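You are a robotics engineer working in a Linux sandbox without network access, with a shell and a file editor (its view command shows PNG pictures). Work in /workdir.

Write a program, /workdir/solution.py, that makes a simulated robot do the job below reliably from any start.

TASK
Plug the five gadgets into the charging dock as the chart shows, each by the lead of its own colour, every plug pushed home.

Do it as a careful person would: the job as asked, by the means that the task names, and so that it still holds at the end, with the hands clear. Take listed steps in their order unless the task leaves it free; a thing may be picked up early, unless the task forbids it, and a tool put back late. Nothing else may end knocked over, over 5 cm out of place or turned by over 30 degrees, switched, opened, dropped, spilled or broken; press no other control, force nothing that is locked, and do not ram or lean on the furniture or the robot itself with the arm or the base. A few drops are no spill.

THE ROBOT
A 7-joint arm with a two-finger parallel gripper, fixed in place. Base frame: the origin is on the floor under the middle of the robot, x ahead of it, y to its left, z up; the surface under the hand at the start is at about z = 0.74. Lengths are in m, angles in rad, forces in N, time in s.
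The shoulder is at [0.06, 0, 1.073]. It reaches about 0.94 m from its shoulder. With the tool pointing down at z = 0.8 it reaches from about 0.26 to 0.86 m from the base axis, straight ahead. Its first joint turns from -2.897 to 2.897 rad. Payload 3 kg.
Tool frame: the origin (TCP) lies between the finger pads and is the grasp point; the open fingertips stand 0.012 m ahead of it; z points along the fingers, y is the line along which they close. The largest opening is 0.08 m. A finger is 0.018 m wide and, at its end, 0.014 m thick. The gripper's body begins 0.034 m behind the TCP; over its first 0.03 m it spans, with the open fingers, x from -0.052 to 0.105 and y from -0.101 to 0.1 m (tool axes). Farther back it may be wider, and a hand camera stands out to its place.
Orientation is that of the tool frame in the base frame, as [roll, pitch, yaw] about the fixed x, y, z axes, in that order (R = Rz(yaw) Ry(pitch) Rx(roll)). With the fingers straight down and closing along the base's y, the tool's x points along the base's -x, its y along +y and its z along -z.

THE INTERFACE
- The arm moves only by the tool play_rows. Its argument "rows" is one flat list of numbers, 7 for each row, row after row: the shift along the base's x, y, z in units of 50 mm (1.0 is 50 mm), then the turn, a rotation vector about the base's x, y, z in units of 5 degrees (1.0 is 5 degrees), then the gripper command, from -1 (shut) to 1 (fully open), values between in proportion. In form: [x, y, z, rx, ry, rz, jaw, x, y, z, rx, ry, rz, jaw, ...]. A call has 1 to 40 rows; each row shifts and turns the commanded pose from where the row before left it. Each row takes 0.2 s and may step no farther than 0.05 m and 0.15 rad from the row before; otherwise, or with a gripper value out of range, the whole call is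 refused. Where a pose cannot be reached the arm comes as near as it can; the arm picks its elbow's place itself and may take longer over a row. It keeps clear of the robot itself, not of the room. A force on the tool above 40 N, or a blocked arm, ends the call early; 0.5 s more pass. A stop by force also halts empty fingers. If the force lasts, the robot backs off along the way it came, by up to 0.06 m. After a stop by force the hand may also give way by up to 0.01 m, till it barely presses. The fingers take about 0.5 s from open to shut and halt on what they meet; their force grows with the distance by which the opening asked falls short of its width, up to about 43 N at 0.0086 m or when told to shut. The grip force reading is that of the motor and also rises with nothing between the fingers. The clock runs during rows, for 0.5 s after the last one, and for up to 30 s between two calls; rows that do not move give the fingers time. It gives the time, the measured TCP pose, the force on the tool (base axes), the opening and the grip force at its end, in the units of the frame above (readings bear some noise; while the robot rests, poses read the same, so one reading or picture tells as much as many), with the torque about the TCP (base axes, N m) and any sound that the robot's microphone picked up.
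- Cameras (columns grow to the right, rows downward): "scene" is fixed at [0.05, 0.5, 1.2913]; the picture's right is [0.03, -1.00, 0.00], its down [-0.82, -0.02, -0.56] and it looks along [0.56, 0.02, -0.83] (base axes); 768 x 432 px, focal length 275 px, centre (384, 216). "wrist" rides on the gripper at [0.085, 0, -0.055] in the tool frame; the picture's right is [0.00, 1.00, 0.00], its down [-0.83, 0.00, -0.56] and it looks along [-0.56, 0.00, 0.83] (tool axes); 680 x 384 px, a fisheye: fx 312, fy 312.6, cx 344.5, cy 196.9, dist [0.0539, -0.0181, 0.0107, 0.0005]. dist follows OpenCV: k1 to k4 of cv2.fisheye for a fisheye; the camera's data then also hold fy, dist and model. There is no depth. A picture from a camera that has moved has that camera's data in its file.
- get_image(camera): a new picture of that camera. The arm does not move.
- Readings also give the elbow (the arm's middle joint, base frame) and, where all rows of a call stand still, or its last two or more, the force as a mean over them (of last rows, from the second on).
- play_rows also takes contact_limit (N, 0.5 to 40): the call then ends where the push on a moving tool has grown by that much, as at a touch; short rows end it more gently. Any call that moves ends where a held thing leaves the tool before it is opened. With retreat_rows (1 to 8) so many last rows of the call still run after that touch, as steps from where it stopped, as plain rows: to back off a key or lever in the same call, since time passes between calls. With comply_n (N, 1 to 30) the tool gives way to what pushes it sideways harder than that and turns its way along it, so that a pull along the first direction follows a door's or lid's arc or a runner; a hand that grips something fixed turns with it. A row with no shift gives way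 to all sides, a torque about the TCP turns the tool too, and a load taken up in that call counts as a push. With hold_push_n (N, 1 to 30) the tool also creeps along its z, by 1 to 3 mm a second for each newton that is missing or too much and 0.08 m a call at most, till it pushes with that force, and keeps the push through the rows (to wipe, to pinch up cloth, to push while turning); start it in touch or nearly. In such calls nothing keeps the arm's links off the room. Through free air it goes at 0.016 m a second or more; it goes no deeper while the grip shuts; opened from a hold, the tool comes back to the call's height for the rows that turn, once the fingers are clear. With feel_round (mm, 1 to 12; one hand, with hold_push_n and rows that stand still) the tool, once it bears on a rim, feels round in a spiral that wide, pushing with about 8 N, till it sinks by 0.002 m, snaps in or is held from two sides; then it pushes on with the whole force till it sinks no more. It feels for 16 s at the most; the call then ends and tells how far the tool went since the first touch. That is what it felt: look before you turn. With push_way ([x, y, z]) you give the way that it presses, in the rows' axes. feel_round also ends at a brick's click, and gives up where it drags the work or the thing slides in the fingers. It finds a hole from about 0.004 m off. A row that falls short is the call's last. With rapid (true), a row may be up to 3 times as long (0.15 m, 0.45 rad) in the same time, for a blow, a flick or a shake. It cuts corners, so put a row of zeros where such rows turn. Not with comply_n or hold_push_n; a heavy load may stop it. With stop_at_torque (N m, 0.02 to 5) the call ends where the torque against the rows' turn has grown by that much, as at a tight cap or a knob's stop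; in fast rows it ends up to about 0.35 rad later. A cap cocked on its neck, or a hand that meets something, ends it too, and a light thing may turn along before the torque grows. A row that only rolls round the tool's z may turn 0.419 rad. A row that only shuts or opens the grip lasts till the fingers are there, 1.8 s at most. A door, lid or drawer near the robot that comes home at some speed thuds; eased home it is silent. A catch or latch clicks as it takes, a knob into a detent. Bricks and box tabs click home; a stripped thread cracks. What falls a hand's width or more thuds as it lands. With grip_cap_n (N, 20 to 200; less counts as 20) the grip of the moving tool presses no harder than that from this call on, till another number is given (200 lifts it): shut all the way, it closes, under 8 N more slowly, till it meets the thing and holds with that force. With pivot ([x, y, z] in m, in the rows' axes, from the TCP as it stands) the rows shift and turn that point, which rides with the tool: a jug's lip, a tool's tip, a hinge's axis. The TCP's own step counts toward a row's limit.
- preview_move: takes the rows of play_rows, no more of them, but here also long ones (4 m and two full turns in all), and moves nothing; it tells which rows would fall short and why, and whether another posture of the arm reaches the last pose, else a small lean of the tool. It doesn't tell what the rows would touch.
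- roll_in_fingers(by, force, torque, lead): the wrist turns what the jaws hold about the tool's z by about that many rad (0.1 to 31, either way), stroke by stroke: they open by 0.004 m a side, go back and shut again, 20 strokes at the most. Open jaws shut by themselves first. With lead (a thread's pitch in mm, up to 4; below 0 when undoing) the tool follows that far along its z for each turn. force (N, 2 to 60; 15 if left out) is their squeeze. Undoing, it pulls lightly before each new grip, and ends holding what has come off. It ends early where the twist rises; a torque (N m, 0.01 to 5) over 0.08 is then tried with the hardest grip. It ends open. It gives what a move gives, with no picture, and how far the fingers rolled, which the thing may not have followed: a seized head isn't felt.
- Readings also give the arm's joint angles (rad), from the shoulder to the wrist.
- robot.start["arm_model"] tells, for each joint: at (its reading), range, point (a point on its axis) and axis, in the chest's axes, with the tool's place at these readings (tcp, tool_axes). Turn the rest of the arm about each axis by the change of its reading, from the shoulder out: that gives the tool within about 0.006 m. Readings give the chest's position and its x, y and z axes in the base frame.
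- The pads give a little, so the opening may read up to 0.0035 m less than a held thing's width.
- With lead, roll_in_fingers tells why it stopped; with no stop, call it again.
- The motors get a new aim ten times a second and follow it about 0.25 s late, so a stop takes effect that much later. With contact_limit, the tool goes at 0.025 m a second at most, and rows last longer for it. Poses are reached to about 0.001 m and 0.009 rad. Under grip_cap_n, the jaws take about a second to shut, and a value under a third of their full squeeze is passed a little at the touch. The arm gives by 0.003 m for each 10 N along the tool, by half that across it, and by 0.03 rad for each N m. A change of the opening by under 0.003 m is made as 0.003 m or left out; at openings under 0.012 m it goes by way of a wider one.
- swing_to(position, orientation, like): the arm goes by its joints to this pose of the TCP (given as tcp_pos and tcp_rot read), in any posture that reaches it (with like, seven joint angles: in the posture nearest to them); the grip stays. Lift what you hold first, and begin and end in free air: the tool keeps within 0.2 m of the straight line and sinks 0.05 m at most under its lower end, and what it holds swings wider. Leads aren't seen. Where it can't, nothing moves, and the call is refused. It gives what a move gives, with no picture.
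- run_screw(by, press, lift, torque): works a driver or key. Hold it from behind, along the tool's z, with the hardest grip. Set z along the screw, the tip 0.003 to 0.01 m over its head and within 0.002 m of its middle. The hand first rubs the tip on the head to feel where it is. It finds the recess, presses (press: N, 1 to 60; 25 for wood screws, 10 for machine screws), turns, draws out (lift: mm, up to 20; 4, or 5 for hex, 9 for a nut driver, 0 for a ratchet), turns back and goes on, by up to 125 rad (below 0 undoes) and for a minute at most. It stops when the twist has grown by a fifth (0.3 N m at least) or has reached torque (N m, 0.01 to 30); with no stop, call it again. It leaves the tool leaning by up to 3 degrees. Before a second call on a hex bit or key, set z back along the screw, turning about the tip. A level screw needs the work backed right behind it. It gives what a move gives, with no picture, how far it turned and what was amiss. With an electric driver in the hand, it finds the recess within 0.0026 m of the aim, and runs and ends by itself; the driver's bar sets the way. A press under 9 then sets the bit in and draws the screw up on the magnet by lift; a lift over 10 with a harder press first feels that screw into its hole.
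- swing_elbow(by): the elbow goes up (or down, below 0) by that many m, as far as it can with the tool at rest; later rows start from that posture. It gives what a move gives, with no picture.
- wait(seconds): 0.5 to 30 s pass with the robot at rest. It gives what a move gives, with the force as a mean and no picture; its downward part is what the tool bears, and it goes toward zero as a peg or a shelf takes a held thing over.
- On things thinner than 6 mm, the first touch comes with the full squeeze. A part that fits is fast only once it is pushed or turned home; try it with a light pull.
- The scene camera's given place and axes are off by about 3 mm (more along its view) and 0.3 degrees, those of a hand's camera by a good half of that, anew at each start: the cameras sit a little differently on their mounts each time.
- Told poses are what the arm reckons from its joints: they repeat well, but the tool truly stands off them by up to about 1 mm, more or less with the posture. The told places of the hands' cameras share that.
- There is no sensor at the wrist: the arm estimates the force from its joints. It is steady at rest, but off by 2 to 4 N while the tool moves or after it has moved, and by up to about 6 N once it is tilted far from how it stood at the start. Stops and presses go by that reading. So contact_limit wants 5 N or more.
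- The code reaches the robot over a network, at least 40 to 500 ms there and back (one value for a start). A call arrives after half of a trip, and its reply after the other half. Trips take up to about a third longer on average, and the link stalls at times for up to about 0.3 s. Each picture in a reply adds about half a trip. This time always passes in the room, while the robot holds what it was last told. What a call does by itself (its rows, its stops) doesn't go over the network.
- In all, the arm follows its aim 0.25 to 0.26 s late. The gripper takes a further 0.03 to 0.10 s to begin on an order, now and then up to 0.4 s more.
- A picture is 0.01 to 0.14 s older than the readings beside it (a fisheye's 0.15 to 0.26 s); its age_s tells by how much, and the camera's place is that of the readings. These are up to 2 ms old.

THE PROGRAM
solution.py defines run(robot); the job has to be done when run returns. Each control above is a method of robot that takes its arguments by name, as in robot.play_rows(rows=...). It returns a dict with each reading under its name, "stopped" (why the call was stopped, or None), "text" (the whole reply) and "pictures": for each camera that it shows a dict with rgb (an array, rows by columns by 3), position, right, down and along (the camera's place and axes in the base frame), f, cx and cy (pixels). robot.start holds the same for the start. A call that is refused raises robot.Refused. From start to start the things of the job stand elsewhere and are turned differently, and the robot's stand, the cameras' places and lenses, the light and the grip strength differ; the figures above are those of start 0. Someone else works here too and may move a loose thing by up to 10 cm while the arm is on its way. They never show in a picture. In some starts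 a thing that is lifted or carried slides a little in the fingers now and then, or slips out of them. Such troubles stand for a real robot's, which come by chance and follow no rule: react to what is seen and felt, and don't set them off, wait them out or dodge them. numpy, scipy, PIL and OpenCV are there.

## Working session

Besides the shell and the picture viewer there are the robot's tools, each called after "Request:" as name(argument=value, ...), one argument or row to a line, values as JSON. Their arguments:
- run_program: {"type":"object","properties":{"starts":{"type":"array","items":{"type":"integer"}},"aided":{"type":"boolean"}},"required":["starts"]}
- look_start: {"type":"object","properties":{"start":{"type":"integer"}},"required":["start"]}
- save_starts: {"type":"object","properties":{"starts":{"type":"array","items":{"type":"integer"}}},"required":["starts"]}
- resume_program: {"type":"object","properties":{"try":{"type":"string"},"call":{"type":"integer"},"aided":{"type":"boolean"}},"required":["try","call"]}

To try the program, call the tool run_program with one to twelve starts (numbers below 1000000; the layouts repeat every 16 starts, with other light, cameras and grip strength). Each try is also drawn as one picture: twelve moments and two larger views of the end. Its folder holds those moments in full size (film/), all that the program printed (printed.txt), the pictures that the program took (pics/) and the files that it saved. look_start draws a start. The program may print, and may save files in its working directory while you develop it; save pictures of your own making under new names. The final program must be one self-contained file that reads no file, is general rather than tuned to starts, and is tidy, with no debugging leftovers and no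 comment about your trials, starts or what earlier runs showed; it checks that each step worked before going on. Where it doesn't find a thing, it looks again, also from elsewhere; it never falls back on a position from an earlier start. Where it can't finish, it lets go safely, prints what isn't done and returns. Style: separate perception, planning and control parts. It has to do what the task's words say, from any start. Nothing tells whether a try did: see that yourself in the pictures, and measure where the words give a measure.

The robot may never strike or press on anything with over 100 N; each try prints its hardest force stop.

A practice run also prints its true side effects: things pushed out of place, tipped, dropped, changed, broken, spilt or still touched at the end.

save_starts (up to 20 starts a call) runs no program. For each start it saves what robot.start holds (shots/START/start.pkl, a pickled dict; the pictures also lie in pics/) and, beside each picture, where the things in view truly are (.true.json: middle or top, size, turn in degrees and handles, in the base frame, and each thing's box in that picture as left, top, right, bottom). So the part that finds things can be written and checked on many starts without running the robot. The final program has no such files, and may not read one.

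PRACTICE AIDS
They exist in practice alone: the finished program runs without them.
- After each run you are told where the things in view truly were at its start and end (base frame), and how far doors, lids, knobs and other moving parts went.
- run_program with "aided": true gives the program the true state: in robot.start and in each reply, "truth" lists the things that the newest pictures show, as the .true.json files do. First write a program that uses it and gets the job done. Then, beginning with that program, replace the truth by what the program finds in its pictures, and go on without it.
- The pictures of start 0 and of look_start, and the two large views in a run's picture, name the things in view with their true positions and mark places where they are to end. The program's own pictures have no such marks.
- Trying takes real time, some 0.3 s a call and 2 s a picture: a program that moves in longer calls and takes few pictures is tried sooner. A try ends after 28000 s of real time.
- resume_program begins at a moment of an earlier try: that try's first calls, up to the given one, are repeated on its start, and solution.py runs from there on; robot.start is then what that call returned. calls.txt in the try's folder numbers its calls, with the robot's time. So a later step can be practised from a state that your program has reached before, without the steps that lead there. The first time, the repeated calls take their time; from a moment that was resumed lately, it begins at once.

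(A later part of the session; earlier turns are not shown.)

View /workdir/dev/a.png

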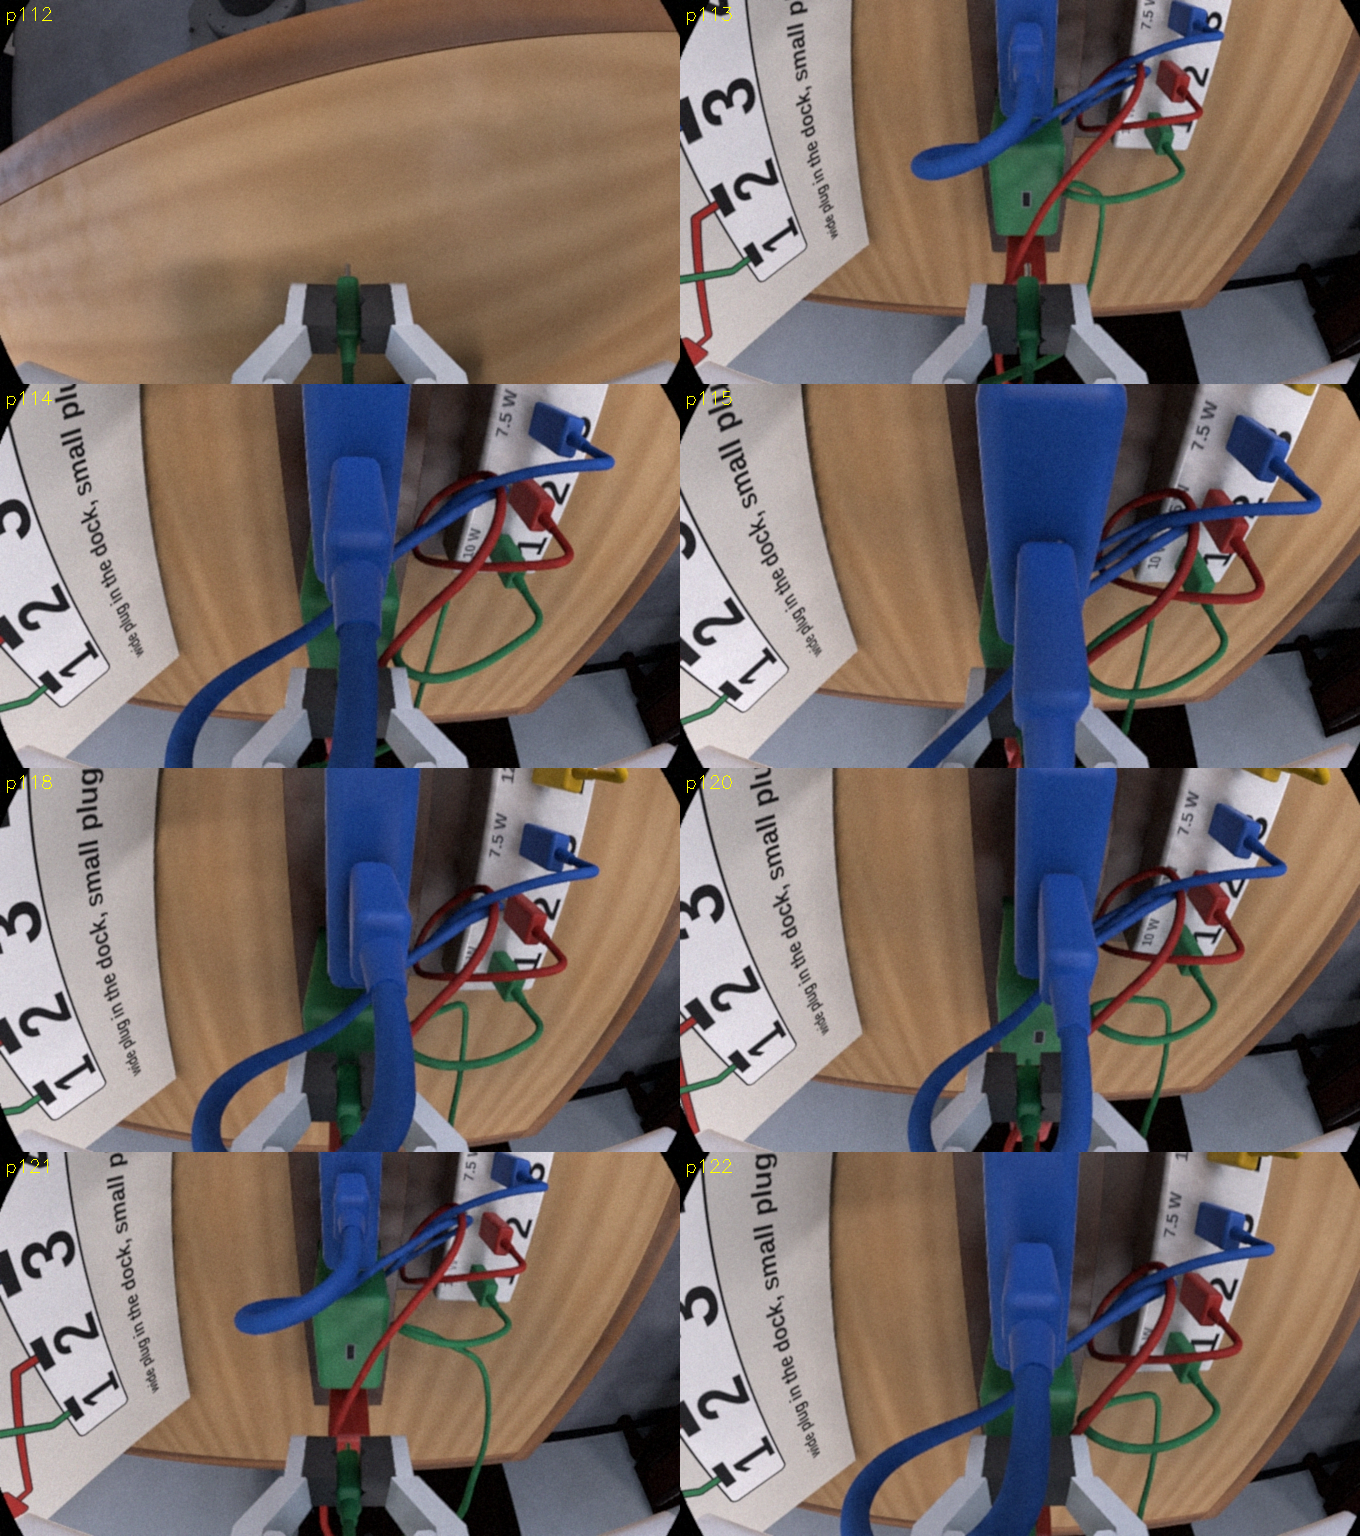

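```bash
cd /workdir/runs; echo "--- left the tool / thud"; grep -H "left the tool\|THUD" 0[3-5]*/log.txt | cut -c1-140; echo "--- stuck"; grep -H "stuck" 0*/log.txt | cut -c1-100; echo "--- cord touches"; grep -H "\] touch [2-9]\.\|\] tap .* -[2-9]\..mm" 04[4-9]*/log.txt 05*/log.txt | cut -c1-120; echo "--- hover slides"; grep -H "hover" 052*/log.txt | awk '{v=$5; sub("mm","",v); if (v>0.5||v<-0.5) print}' | cut -c1-100
```

```text
--- left the tool / thud
044_start23/log.txt:[1022 t1728 p154] THUD
044_start23/log.txt:[1023 t1729 p154] THUD
044_start29/log.txt:[636 t1104 p87] THUD
044_start31/log.txt:[959 t1552 p169] THUD
048_start42/log.txt:[191 t335 p28] STOP stopped in row 9: the held thing left the tool; the commanded pose is now the measured one [1.6, 0.1
048_start45/log.txt:[576 t1089 p75] THUD
050_start57/log.txt:[86 t166 p19] THUD
050_start57/log.txt:[418 t810 p63] THUD
052_start66/log.txt:[433 t826 p56] THUD
052_start68/log.txt:[353 t680 p46] STOP stopped in row 3: the held thing left the tool; the commanded pose is now the measured one [-1.4, 0.
--- stuck
050_start48/log.txt:[585 t1232 p80] stuck
052_start73/log.txt:[196 t333 p28] stuck
052_start73/log.txt:[1021 t1776 p136] stuck
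--- cord touches
044_start18/log.txt:[352 t612 p53] touch 2.5mm 0.30
044_start23/log.txt:[437 t757 p65] touch 6.9mm
044_start29/log.txt:[589 t1041 p86] touch 3.2mm 1.90
044_start29/log.txt:[592 t1045 p86] touch 3.0mm 1.30
044_start29/log.txt:[595 t1048 p86] touch 2.8mm 2.70
044_start31/log.txt:[643 t1078 p109] touch 7.1mm
044_start31/log.txt:[810 t1331 p130] touch 6.9mm
048_start42/log.txt:[402 t697 p52] touch 2.3mm 2.80
048_start42/log.txt:[557 t953 p70] touch 2.5mm 1.10
048_start42/log.txt:[559 t955 p70] touch 2.5mm 1.10
048_start42/log.txt:[561 t958 p70] touch 2.6mm 1.50
048_start42/log.txt:[936 t1604 p118] touch 3.3mm 2.30
048_start42/log.txt:[938 t1607 p118] touch 3.4mm 2.90
048_start42/log.txt:[940 t1609 p118] touch 3.4mm 1.40
048_start42/log.txt:[949 t1634 p119] touch 3.3mm 1.80
048_start42/log.txt:[951 t1636 p119] touch 3.7mm 2.90
048_start42/log.txt:[953 t1639 p119] touch 3.5mm 1.90
048_start42/log.txt:[962 t1664 p120] touch 3.3mm 2.50
048_start42/log.txt:[964 t1666 p120] touch 3.4mm 2.30
048_start42/log.txt:[966 t1668 p120] touch 3.3mm 3.40
048_start45/log.txt:[287 t545 p38] tap [-0. -0.] [-0.1  1. ] -2.5mm 6.80
048_start45/log.txt:[289 t549 p38] tap [-0.  -0.4] [ 0.4 -1.1] -4.6mm 5.20
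048_start45/log.txt:[291 t552 p38] tap [-0.  -0.2] [ 0.4 -3.9] -6.6mm 11.80
048_start45/log.txt:[294 t556 p38] tap [-0.  -0.2] [-0.1 -1.3] -5.1mm 16.00
048_start45/log.txt:[297 t560 p38] tap [-0. -0.] [0.1 0.4] -3.1mm 10.30
048_start47/log.txt:[120 t204 p19] touch 2.2mm 0.90
048_start47/log.txt:[419 t685 p52] touch 2.0mm 0.70
049_start47/log.txt:[325 t544 p15] touch 2.2mm 2.10
049_start47/log.txt:[329 t549 p15] touch 2.0mm 1.50
050_start55/log.txt:[202 t454 p35] touch 2.5mm -0.90
050_start55/log.txt:[463 t1027 p66] touch 5.8mm 1.10
050_start55/log.txt:[469 t1037 p66] tap [-0. -0.] [ 0.2 -0.5] -2.5mm 10.30
050_start55/log.txt:[471 t1040 p66] tap [-0.   0.6] [0.1 0.6] -2.7mm 10.90
050_start55/log.txt:[492 t1073 p67] touch 6.1mm 1.20
050_start55/log.txt:[500 t1088 p67] tap [-0. -0.] [ 0.7 -0.4] -2.3mm 10.60
050_start55/log.txt:[502 t1091 p67] tap [-0.2 -0. ] [ 0.5 -0.2] -2.2mm 10.10
050_start55/log.txt:[504 t1094 p67] tap [-0.2  0.2] [-0.7 -0.1] -2.2mm 8.70
050_start55/log.txt:[506 t1097 p67] tap [-0.   0.8] [0.5 1.2] -2.2mm 11.20
050_start55/log.txt:[508 t1101 p67] tap [-0.2  0.6] [-0.   0.2] -2.0mm 13.10
050_start55/log.txt:[513 t1109 p67] tap [-0.2 -1. ] [-1.  -1.6] -2.2mm 12.70
050_start55/log.txt:[519 t1118 p68] touch 5.6mm 1.70
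050_start55/log.txt:[521 t1121 p68] touch 2.8mm 0.30
050_start55/log.txt:[523 t1124 p68] touch 3.1mm 2.20
050_start55/log.txt:[595 t1321 p81] touch 2.9mm 1.40
050_start55/log.txt:[597 t1324 p81] touch 2.6mm 3.30
050_start57/log.txt:[237 t476 p38] touch 2.1mm -0.30
050_start57/log.txt:[239 t479 p38] touch 2.1mm 2.20
050_start57/log.txt:[241 t482 p38] touch 2.4mm 2.60
052_start68/log.txt:[288 t577 p40] touch 3.9mm 0.0mm
052_start68/log.txt:[290 t579 p40] touch 6.8mm 2.20
052_start69/log.txt:[454 t847 p60] touch 3.0mm 1.30
052_start71/log.txt:[124 t242 p19] tap [-0. -0.] [ 0.8 -1. ] -2.5mm 9.20
052_start72/log.txt:[212 t445 p30] touch 3.2mm 0.50
052_start73/log.txt:[122 t232 p19] touch 3.4mm 0.90
052_start73/log.txt:[128 t241 p19] tap [-0. -0.] [0.4 0.3] -2.8mm 7.80
052_start73/log.txt:[621 t1128 p79] touch 3.9mm 0.80
--- hover slides
052_start64/log.txt:[61 t122 p12] hover -0.2mm 0.96 [ 0.9  0.5  0.   2.1 -0.6  0.2  0.7]
052_start64/log.txt:[117 t225 p19] hover -0.1mm None [ 1.1  0.6 -0.1  1.8 -0.1  0.3  0.3]
052_start64/log.txt:[228 t430 p33] hover -0.1mm 0.90 [ 0.5  0.8  0.3  1.4  0.2  1.  -1.7]
052_start64/log.txt:[285 t538 p40] hover -0.1mm 0.96 [ 0.8  0.5 -0.   2.2  0.2  0.  -0.2]
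052_start64/log.txt:[400 t748 p57] hover -0.1mm 0.98 [ 0.7  0.7  0.   1.4  0.4  1.1 -1.9]
052_start64/log.txt:[463 t863 p64] hover -0.0mm 0.96 [ 1.   0.5 -0.1  2.1 -0.3  0.1  0.4]
052_start64/log.txt:[518 t970 p71] hover -0.0mm 0.91 [ 1.1  0.7  0.   1.6 -0.2  0.7  0.4]
052_start64/log.txt:[636 t1183 p85] hover -0.1mm 0.96 [ 0.4  0.6  0.3  1.8 -0.2  0.5 -0. ]
052_start66/log.txt:[63 t134 p12] hover -0.0mm 0.95 [ 1.3  0.6 -0.2  2.1 -0.2  0.1  0.6]
052_start66/log.txt:[257 t505 p35] hover -0.0mm 0.96 [ 1.4  1.  -0.4  1.  -0.1  1.3  1.9]
052_start66/log.txt:[316 t609 p42] hover -0.1mm 0.93 [ 1.1  0.5 -0.1  2.1 -0.   0.1  0.2]
052_start66/log.txt:[376 t719 p50] hover -0.0mm 0.96 [ 1.2  0.6 -0.3  1.8  0.3  0.4 -0.1]
052_start66/log.txt:[599 t1142 p81] hover -0.2mm 0.96 [ 1.3  0.6 -0.3  2.  -0.9  0.   1.2]
052_start66/log.txt:[667 t1261 p89] hover -0.2mm None [ 1.2  0.7 -0.2  1.7 -0.2  0.4  0.5]
052_start68/log.txt:[62 t130 p12] hover -0.0mm 0.95 [ 1.2  0.5 -0.1  2.1 -0.7  0.1  1.1]
052_start68/log.txt:[117 t234 p19] hover -0.0mm 0.88 [ 1.5  0.6 -0.4  1.9 -0.   0.2  0.5]
052_start68/log.txt:[227 t457 p33] hover -0.0mm 0.97 [ 1.   0.4 -0.2  2.1  0.4  0.1 -0.3]
052_start68/log.txt:[286 t574 p40] hover -0.2mm 0.86 [ 0.9  0.5  0.   2.1 -1.7  0.1  1.9]
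052_start68/log.txt:[312 t610 p41] hover 0.8mm None [ 0.7  0.5  0.2  2.1 -1.8  0.2  1.8]
052_start69/log.txt:[64 t129 p12] hover -0.4mm 0.95 [ 1.1  0.7 -0.1  1.9 -0.4  0.1  0.6]
052_start69/log.txt:[125 t238 p19] hover -0.2mm 0.90 [ 1.   0.8 -0.   1.5 -0.2  0.4  0.4]
052_start69/log.txt:[183 t346 p26] hover -0.4mm 0.95 [ 0.9  0.6  0.   1.9 -0.3  0.2  0.3]
052_start69/log.txt:[256 t478 p35] hover -0.1mm 0.97 [ 0.6  0.7  0.2  1.6 -0.2  0.6  0. ]
052_start69/log.txt:[378 t704 p52] hover -0.4mm 0.95 [ 1.1  0.6 -0.2  2.  -0.   0.1  0.2]
052_start69/log.txt:[452 t844 p60] hover -0.1mm 0.93 [ 0.6  1.   0.4  1.1  0.1  1.1 -1.6]
052_start69/log.txt:[511 t945 p67] hover -0.4mm 0.65 [ 0.9  0.6 -0.1  2.  -0.3 -0.1  0.3]
052_start69/log.txt:[695 t1292 p98] hover -0.2mm 0.95 [ 1.1  0.7 -0.2  2.  -0.4  0.   0.6]
052_start69/log.txt:[750 t1399 p105] hover -0.2mm 0.88 [ 1.   0.8  0.2  1.4 -0.6  0.5  0.8]
052_start71/log.txt:[62 t126 p12] hover -0.2mm 0.95 [ 0.9  0.5 -0.   2.1 -0.4  0.1  0.4]
052_start71/log.txt:[118 t234 p19] hover -0.0mm 0.67 [ 0.8  0.6  0.1  1.8 -0.3  0.3  0.3]
052_start71/log.txt:[232 t457 p33] hover -0.3mm 0.94 [ 1.1  0.6 -0.4  1.8  0.6  0.4 -0.5]
052_start71/log.txt:[353 t686 p48] hover -0.0mm 0.96 [ 0.2  0.9  0.6  1.4 -0.1  1.  -1.6]
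052_start71/log.txt:[418 t811 p54] hover -0.0mm 0.95 [ 0.8  0.5  0.   2.2 -0.5  0.   0.5]
052_start71/log.txt:[475 t922 p61] hover -0.3mm 0.87 [ 1.2  0.6 -0.2  1.8 -0.1  0.2  0.4]
052_start71/log.txt:[585 t1141 p74] hover -0.2mm 0.96 [ 0.5  0.6  0.1  1.8  0.1  0.4 -0.3]
052_start72/log.txt:[63 t132 p12] hover -0.0mm 0.95 [ 0.9  0.5 -0.   2.1 -0.3  0.1  0.4]
052_start72/log.txt:[172 t357 p25] hover -0.0mm 0.95 [ 0.6  0.5  0.1  2.2 -0.2  0.   0.1]
052_start72/log.txt:[264 t558 p36] hover -0.3mm 0.93 [ 0.3  0.6  0.3  1.8 -0.1  0.3 -0.1]
052_start72/log.txt:[321 t665 p43] hover -0.1mm 0.94 [ 0.7  0.5  0.1  2.2  0.2 -0.  -0.3]
052_start72/log.txt:[497 t1030 p65] hover -0.1mm 0.90 [ 0.3  0.6  0.4  1.7 -0.4  0.6  0.1]
052_start72/log.txt:[555 t1141 p72] hover -0.3mm 0.84 [ 0.7  0.5  0.   2.2 -0.3  0.   0.3]
052_start72/log.txt:[612 t1255 p79] hover -0.1mm 0.79 [ 1.1  0.6 -0.2  1.9  0.4  0.1 -0.3]
052_start73/log.txt:[61 t121 p12] hover -0.0mm 0.96 [ 1.   0.6 -0.   1.9 -0.3  0.2  0.5]
052_start73/log.txt:[120 t229 p19] hover -0.2mm 0.73 [ 1.   0.7 -0.   1.6 -0.2  0.3  0.4]
052_start73/log.txt:[248 t441 p35] hover -0.1mm 0.92 [ 0.9  0.6 -0.   2.  -0.1  0.1  0.2]
052_start73/log.txt:[439 t797 p58] hover -0.1mm 0.98 [ 0.3  1.1  0.5  0.8 -0.1  1.3 -1.7]
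052_start73/log.txt:[562 t1018 p73] hover -0.1mm 0.94 [ 0.6  0.7  0.2  1.6 -0.2  0.4  0.1]
052_start73/log.txt:[734 t1321 p97] hover -0.2mm 0.91 [ 1.   0.8  0.1  1.5 -0.4  0.5  0.6]
052_start73/log.txt:[791 t1420 p106] hover 0.9mm 0.95 [ 1.   0.7 -0.1  1.8 -0.1  0.3  0.3]
052_start73/log.txt:[910 t1622 p121] hover 7.7mm 0.90 [ 1.   1.  -0.1  1.   0.3  1.2 -1.5]
052_start73/log.txt:[964 t1697 p129] hover 6.4mm 0.90 [ 1.   1.  -0.1  1.   0.1  1.2 -1.5]
052_start73/log.txt:[1322 t2360 p202] hover 1.3mm 0.95 [ 0.8  0.7  0.1  1.8 -0.4  0.3  0.5]
052_start78/log.txt:[62 t131 p12] hover -0.2mm 0.96 [ 1.1  0.4 -0.1  2.3 -1.   0.1  1.2]
052_start78/log.txt:[324 t648 p40] hover -0.1mm 0.96 [ 0.9  0.3 -0.   2.4 -0.8  0.   0.8]
052_start78/log.txt:[379 t762 p47] hover -0.0mm 0.98 [ 1.   0.3 -0.2  2.2  0.2  0.4 -0.2]
052_start78/log.txt:[518 t1034 p63] hover -0.1mm 0.97 [ 1.4  0.4 -0.5  2.2  0.4  0.4 -0.2]
```

```bash
cd /workdir/dev; ./sl 052_start72 345 445 160 | cut -c1-150; ./sl 052_start72 600 672 160 | cut -c1-150
```

```text
[345 p45] next pink s [127.9 -102.1 4. ] hd6 p-0 m0.11
[352 p47] over s [127.9 -102. 7.2] hd4 p-17 m0.04 23.85 21.5mm
[355 p47] down -0.7mm 23.89 21.5mm
[356 p47] shut sE a=55.3 yaw=-0.1 hold[-3.9 0. 6.1] tip[19. -0. 21.9] 23.78 7.3mm 34.30
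[358 p48] along 5.5mm 139 sE a=55.3 yaw=-0.1 hold[-3.7 -0.7 6.2] tip[19.1 -0.7 22. ]
[360 p48] prop [60. -21. 33.6] 4 -29 touch -0.9mm
[364 p48] stroked 14.90 [5.3 2.9 14.4]
[365 p48] stroked 12.37 [6.9 3.1 12.8]
[366 p48] stroked 9.84 [9.1 3.1 14.2]
[367 p48] stroked 7.30 [8.2 2.1 17.9]
[376 p49] expected sE a=26.0 yaw=-0.1 hold[-4.3 -0.7 5.9] tip[7.9 -0.7 30.9]
[376 p49] pivoted sE a=45.4 yaw=-0.1 hold[-2.4 -0.7 2.9] tip[17.3 -0.8 22.3] 7.3mm [-0.1 1.2 -0.2 -1.4]
[378 p49] prop [60. -21. 33.6] -5 -19 touch -0.7mm
[383 p49] stroked 11.75 [5.5 2.5 13.8]
[384 p49] stroked 9.36 [6.5 2.7 14.8]
[385 p49] stroked 7.00 [7.3 2.7 16.3]
[394 p50] expected sE a=26.0 yaw=-0.1 hold[-2.5 -0.7 2.7] tip[9.7 -0.8 27.7]
[394 p50] pivoted sE a=38.8 yaw=-0.1 hold[-1.3 -0.7 1.2] tip[16. -0.7 22.8] 7.3mm [-0.1 -0.2 -0.2 -0.7]
[396 p50] prop [60. -21. 33.6] -11 -12 touch -0.9mm
[400 p50] stroked 9.65 [7.2 1.2 10.5]
[401 p50] stroked 7.05 [8.4 2.2 14.6]
[410 p51] expected sE a=26.0 yaw=-0.1 hold[-1.3 -0.7 1.1] tip[10.9 -0.7 26. ]
[410 p51] pivoted sE a=37.0 yaw=-0.1 hold[-1. -0.7 0.5] tip[15.7 -0.7 22.7] 7.3mm [-0. -0.6 -0.1 -0.1]
[412 p51] prop [60. -21. 33.6] -11 -10 touch -0.7mm
[416 p51] stroked 9.65 [5.3 3.5 10.3]
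[417 p51] stroked 7.31 [7.3 3.8 14. ]
[426 p52] expected sE a=26.0 yaw=-0.1 hold[-0.9 -0.7 0.5] tip[11.3 -0.7 25.4]
[426 p52] pivoted sE a=35.9 yaw=-0.1 hold[-0.6 -0.7 0.1] tip[15.7 -0.7 22.6] 7.3mm [-0.1 -0.7 -0.1 -0.2]
[426 p52] SETBACK the plug would not turn in the fingers
[442 p56] next pink s [74.4 -136.8 4. ] hd-57 p0 m0.11
[600 p77] stroked 7.09 [1.5 1.1 10.9]
[609 p78] expected s a=26.0 yaw=-0.0 hold[-7.5 -0.6 7.6] tip[4.6 -0.6 32.6]
[609 p78] pivoted s a=31.9 yaw=-0.0 hold[-7.5 -0.5 5.4] tip[7.2 -0.5 29. ] 11.6mm [-0. 0.2 -0.1 -0.5]
[612 p79] hover -0.1mm 0.79 [1.1 0.6 -0.2 1.9 0.4 0.1 -0.3]
[614 p79] touch 0.3mm -1.50
[614 p79] grip s a=31.4 yaw=-0.0 hold[-7.6 -0.5 5.7] tip[6.9 -0.5 29.4] hole [5.4 -3.2 0. ]
[618 p79] tap [-0. -0.] [-0.7 -0.8] -0.2mm 3.30
[620 p79] tap [-0. 0.4] [-0.4 0.5] -0.1mm 3.50
[622 p79] tap [0.4 -0.4] [0.2 -0.8] -0.0mm 4.70
[624 p79] tap [0.4 0.8] [0.5 0.3] -0.2mm 5.50
[627 p79] tap [-0. 1.6] [0.8 1.9] 0.1mm 10.90
[629 p79] tap [-0.2 1.4] [-0.3 1.3] -0.1mm 6.10
[631 p79] tap [-0. -1.6] [-0. -1.6] -0.2mm 5.30
[635 p80] hover 0.0mm None [1. 0.6 -0.2 1.9 0.4 0.1 -0.3]
[637 p80] touch -0.2mm 1.00
[639 p80] leaning 13.52 -0.5mm
[639 p80] grip s a=32.0 yaw=-0.0 hold[-7.5 -0.5 5.5] tip[7.3 -0.5 29.1] hole [0. 0. -0.1]
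[643 p80] tap [-0. -0.] [0.1 0.3] 0.1mm 6.80
[645 p80] tap [-0. -0.8] [-0.2 -1.4] 0.0mm 6.00
[647 p80] tap [-0. 1.] [-0. 1.2] 0.2mm 6.30
[649 p80] tap [-0. -0.4] [-0.1 -0.4] 0.2mm 6.30
[651 p80] tap [0.6 -0.4] [0.8 -0.9] 0.1mm 3.90
[654 p80] tap [-0.6 0.6] [-0.5 0.5] 0.8mm 10.50
[654 p80] push 0.8mm 10.50 False [0. 0. 0.] [-0.8 0.1 10.7]
[655 p80] push 0.8mm 15.20 False [0. -0.1 -0.1] [-1.4 -0.7 15.4]
[656 p80] push 2.6mm 18.00 False [0.3 -0.2 -1.9] [0.6 -1.8 18.2]
[657 p80] push 3.5mm 24.30 False [0.3 -0.2 -2.8] [-0.9 -3.2 24.5]
[657 p80] JAM 3.5mm 24.30 [1.6 -0.3]
[659 p81] push 6.4mm 4.80 True [0. 0. 0.] [0. 1.9 5. ]
[660 p81] push 6.4mm 8.80 True [0.2 0.2 0. ] [-0.7 1.8 9. ]
[661 p81] push 6.5mm 15.20 True [0.2 0.2 -0.1] [-2.2 0.5 15.4]
[662 p81] push 6.4mm 21.70 True [0.2 0.2 -0.1] [-3.8 -1. 21.9]
[662 p81] home 6.4mm 21.70 True
[665 p81] after
```

```bash
cd /workdir/runs; for f in 04[4-9]*/log.txt 05*/log.txt; do awk -v F=$f '/ hover /{v=$5; sub("mm","",v); v=v+0; if (v>1.5||v<-1.5){printf "%s %s hover %s", F,$1,v; w=1; next}} w&&/ home | SETBACK | stuck| hover /{print " -> " $4,$5,$6,$7; w=0}' $f; done; echo; echo "--- home depths (small)"; grep -h " home " 05[02]*/log.txt | awk '{print $5}' | sed 's/mm//' | sort -n | tr '\n' ' '; echo; ./../dev/sl 050_start48 560 600 150 | cut -c1-120
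```

```text
044_start23/log.txt [923 hover -2.8 -> SETBACK the plug would
044_start23/log.txt [1011 hover 7.7 -> SETBACK nothing was touched
044_start31/log.txt [281 hover -2 -> home 11.7mm 19.00 True
052_start73/log.txt [910 hover 7.7052_start73/log.txt [964 hover 6.4 -> stuck   

--- home depths (small)
6.1 6.1 6.2 6.3 6.3 6.3 6.3 6.4 6.4 6.4 6.4 6.4 6.4 6.5 6.5 6.5 6.5 6.5 6.6 6.6 6.6 6.6 6.6 6.6 6.7 6.7 6.7 6.7 6.7 6.8 6.8 6.8 6.8 6.8 6.8 6.9 6.9 7.1 7.1 7.2 7.2 7.3 7.6 8.0 9.4 9.4 9.4 9.5 9.5 9.5 9.5 9.6 9.7 9.8 9.8 10.2 10.2 10.8 11.1 11.2 11.3 11.3 11.3 11.3 11.4 11.4 11.4 11.4 11.4 11.5 11.5 11.5 11.5 11.5 11.5 11.5 11.5 11.5 11.6 11.6 11.6 11.6 11.6 11.7 11.7 11.7 11.7 11.7 11.7 11.7 11.7 11.8 11.8 11.8 11.8 11.8 11.8 11.9 11.9 11.9 11.9 11.9 11.9 11.9 12.0 12.0 12.1 12.1 12.2 12.4 12.7 12.8 12.9 12.9 13.9 14.1 14.2 14.4 15.3 15.9 16.1 
[560 p76] push 3.5mm 16.90 False [2.1 -1.4 -2.7] [1.4 -3.4 17. ]
[561 p76] push 6.3mm 18.80 False [2.8 -2.3 -5.5] [4.4 -6. 18.9]
[562 p76] push 8.4mm 21.30 False [3.7 -3.1 -7.5] [8. -9.9 21.4]
[563 p76] push 9.8mm 24.30 False [4.2 -3.4 -8.8] [11. -14.5 24.4]
[563 p76] JAM 9.8mm 24.30 [4.7 -0.5]
[565 p77] push 10.8mm 6.70 False [0. 0. 0.] [0. 0.8 6.8]
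[566 p77] push 10.9mm 11.40 False [0.5 0. -0.1] [-0.7 -1. 11.5]
[567 p77] push 11.1mm 17.90 False [0.7 -0.3 -0.3] [-0.7 -2.6 18. ]
[568 p77] push 11.2mm 24.40 False [1.3 -0.6 -0.4] [0.3 -3.4 24.5]
[569 p77] push 11.3mm 28.00 False [1.7 -0.5 -0.5] [-0.9 -5.6 28.1]
[570 p77] push 11.4mm 32.00 False [1.1 -0.8 -0.6] [1.3 -5.8 32.1]
[570 p77] JAM 11.4mm 32.00 [1.4 -0.2]
[572 p78] push 9.7mm 8.60 False [0. 0. 0.] [-1. -0.5 8.7]
[573 p78] push 9.8mm 14.90 False [0.2 0.2 -0.1] [-1.9 -2.1 15. ]
[574 p78] push 9.8mm 21.20 False [0.3 0.1 -0.2] [-1.5 -3.1 21.3]
[575 p78] push 10.6mm 24.50 False [1.5 -0.6 -1. ] [0.2 -2.8 24.6]
[576 p78] push 11.1mm 28.10 False [1.9 -1. -1.5] [0.8 -4.7 28.2]
[577 p78] push 11.1mm 29.70 False [1.9 -0.9 -1.4] [2.2 -6. 29.8]
[577 p78] JAM 11.1mm 29.70 [1.7 -0.7]
[579 p79] push 13.1mm 3.40 False [0. 0. 0.] [-3.5 3.2 3.5]
[580 p79] push 13.0mm 8.70 False [0.3 0.3 0. ] [-3.9 2.7 8.8]
[581 p79] push 13.2mm 15.50 False [0.5 0.3 -0.2] [-5.4 1.2 15.6]
[582 p79] push 16.9mm 16.70 False [3.3 -1.9 -3.9] [0.9 -2.5 16.8]
[585 p80] stuck
[589 p80] after
```

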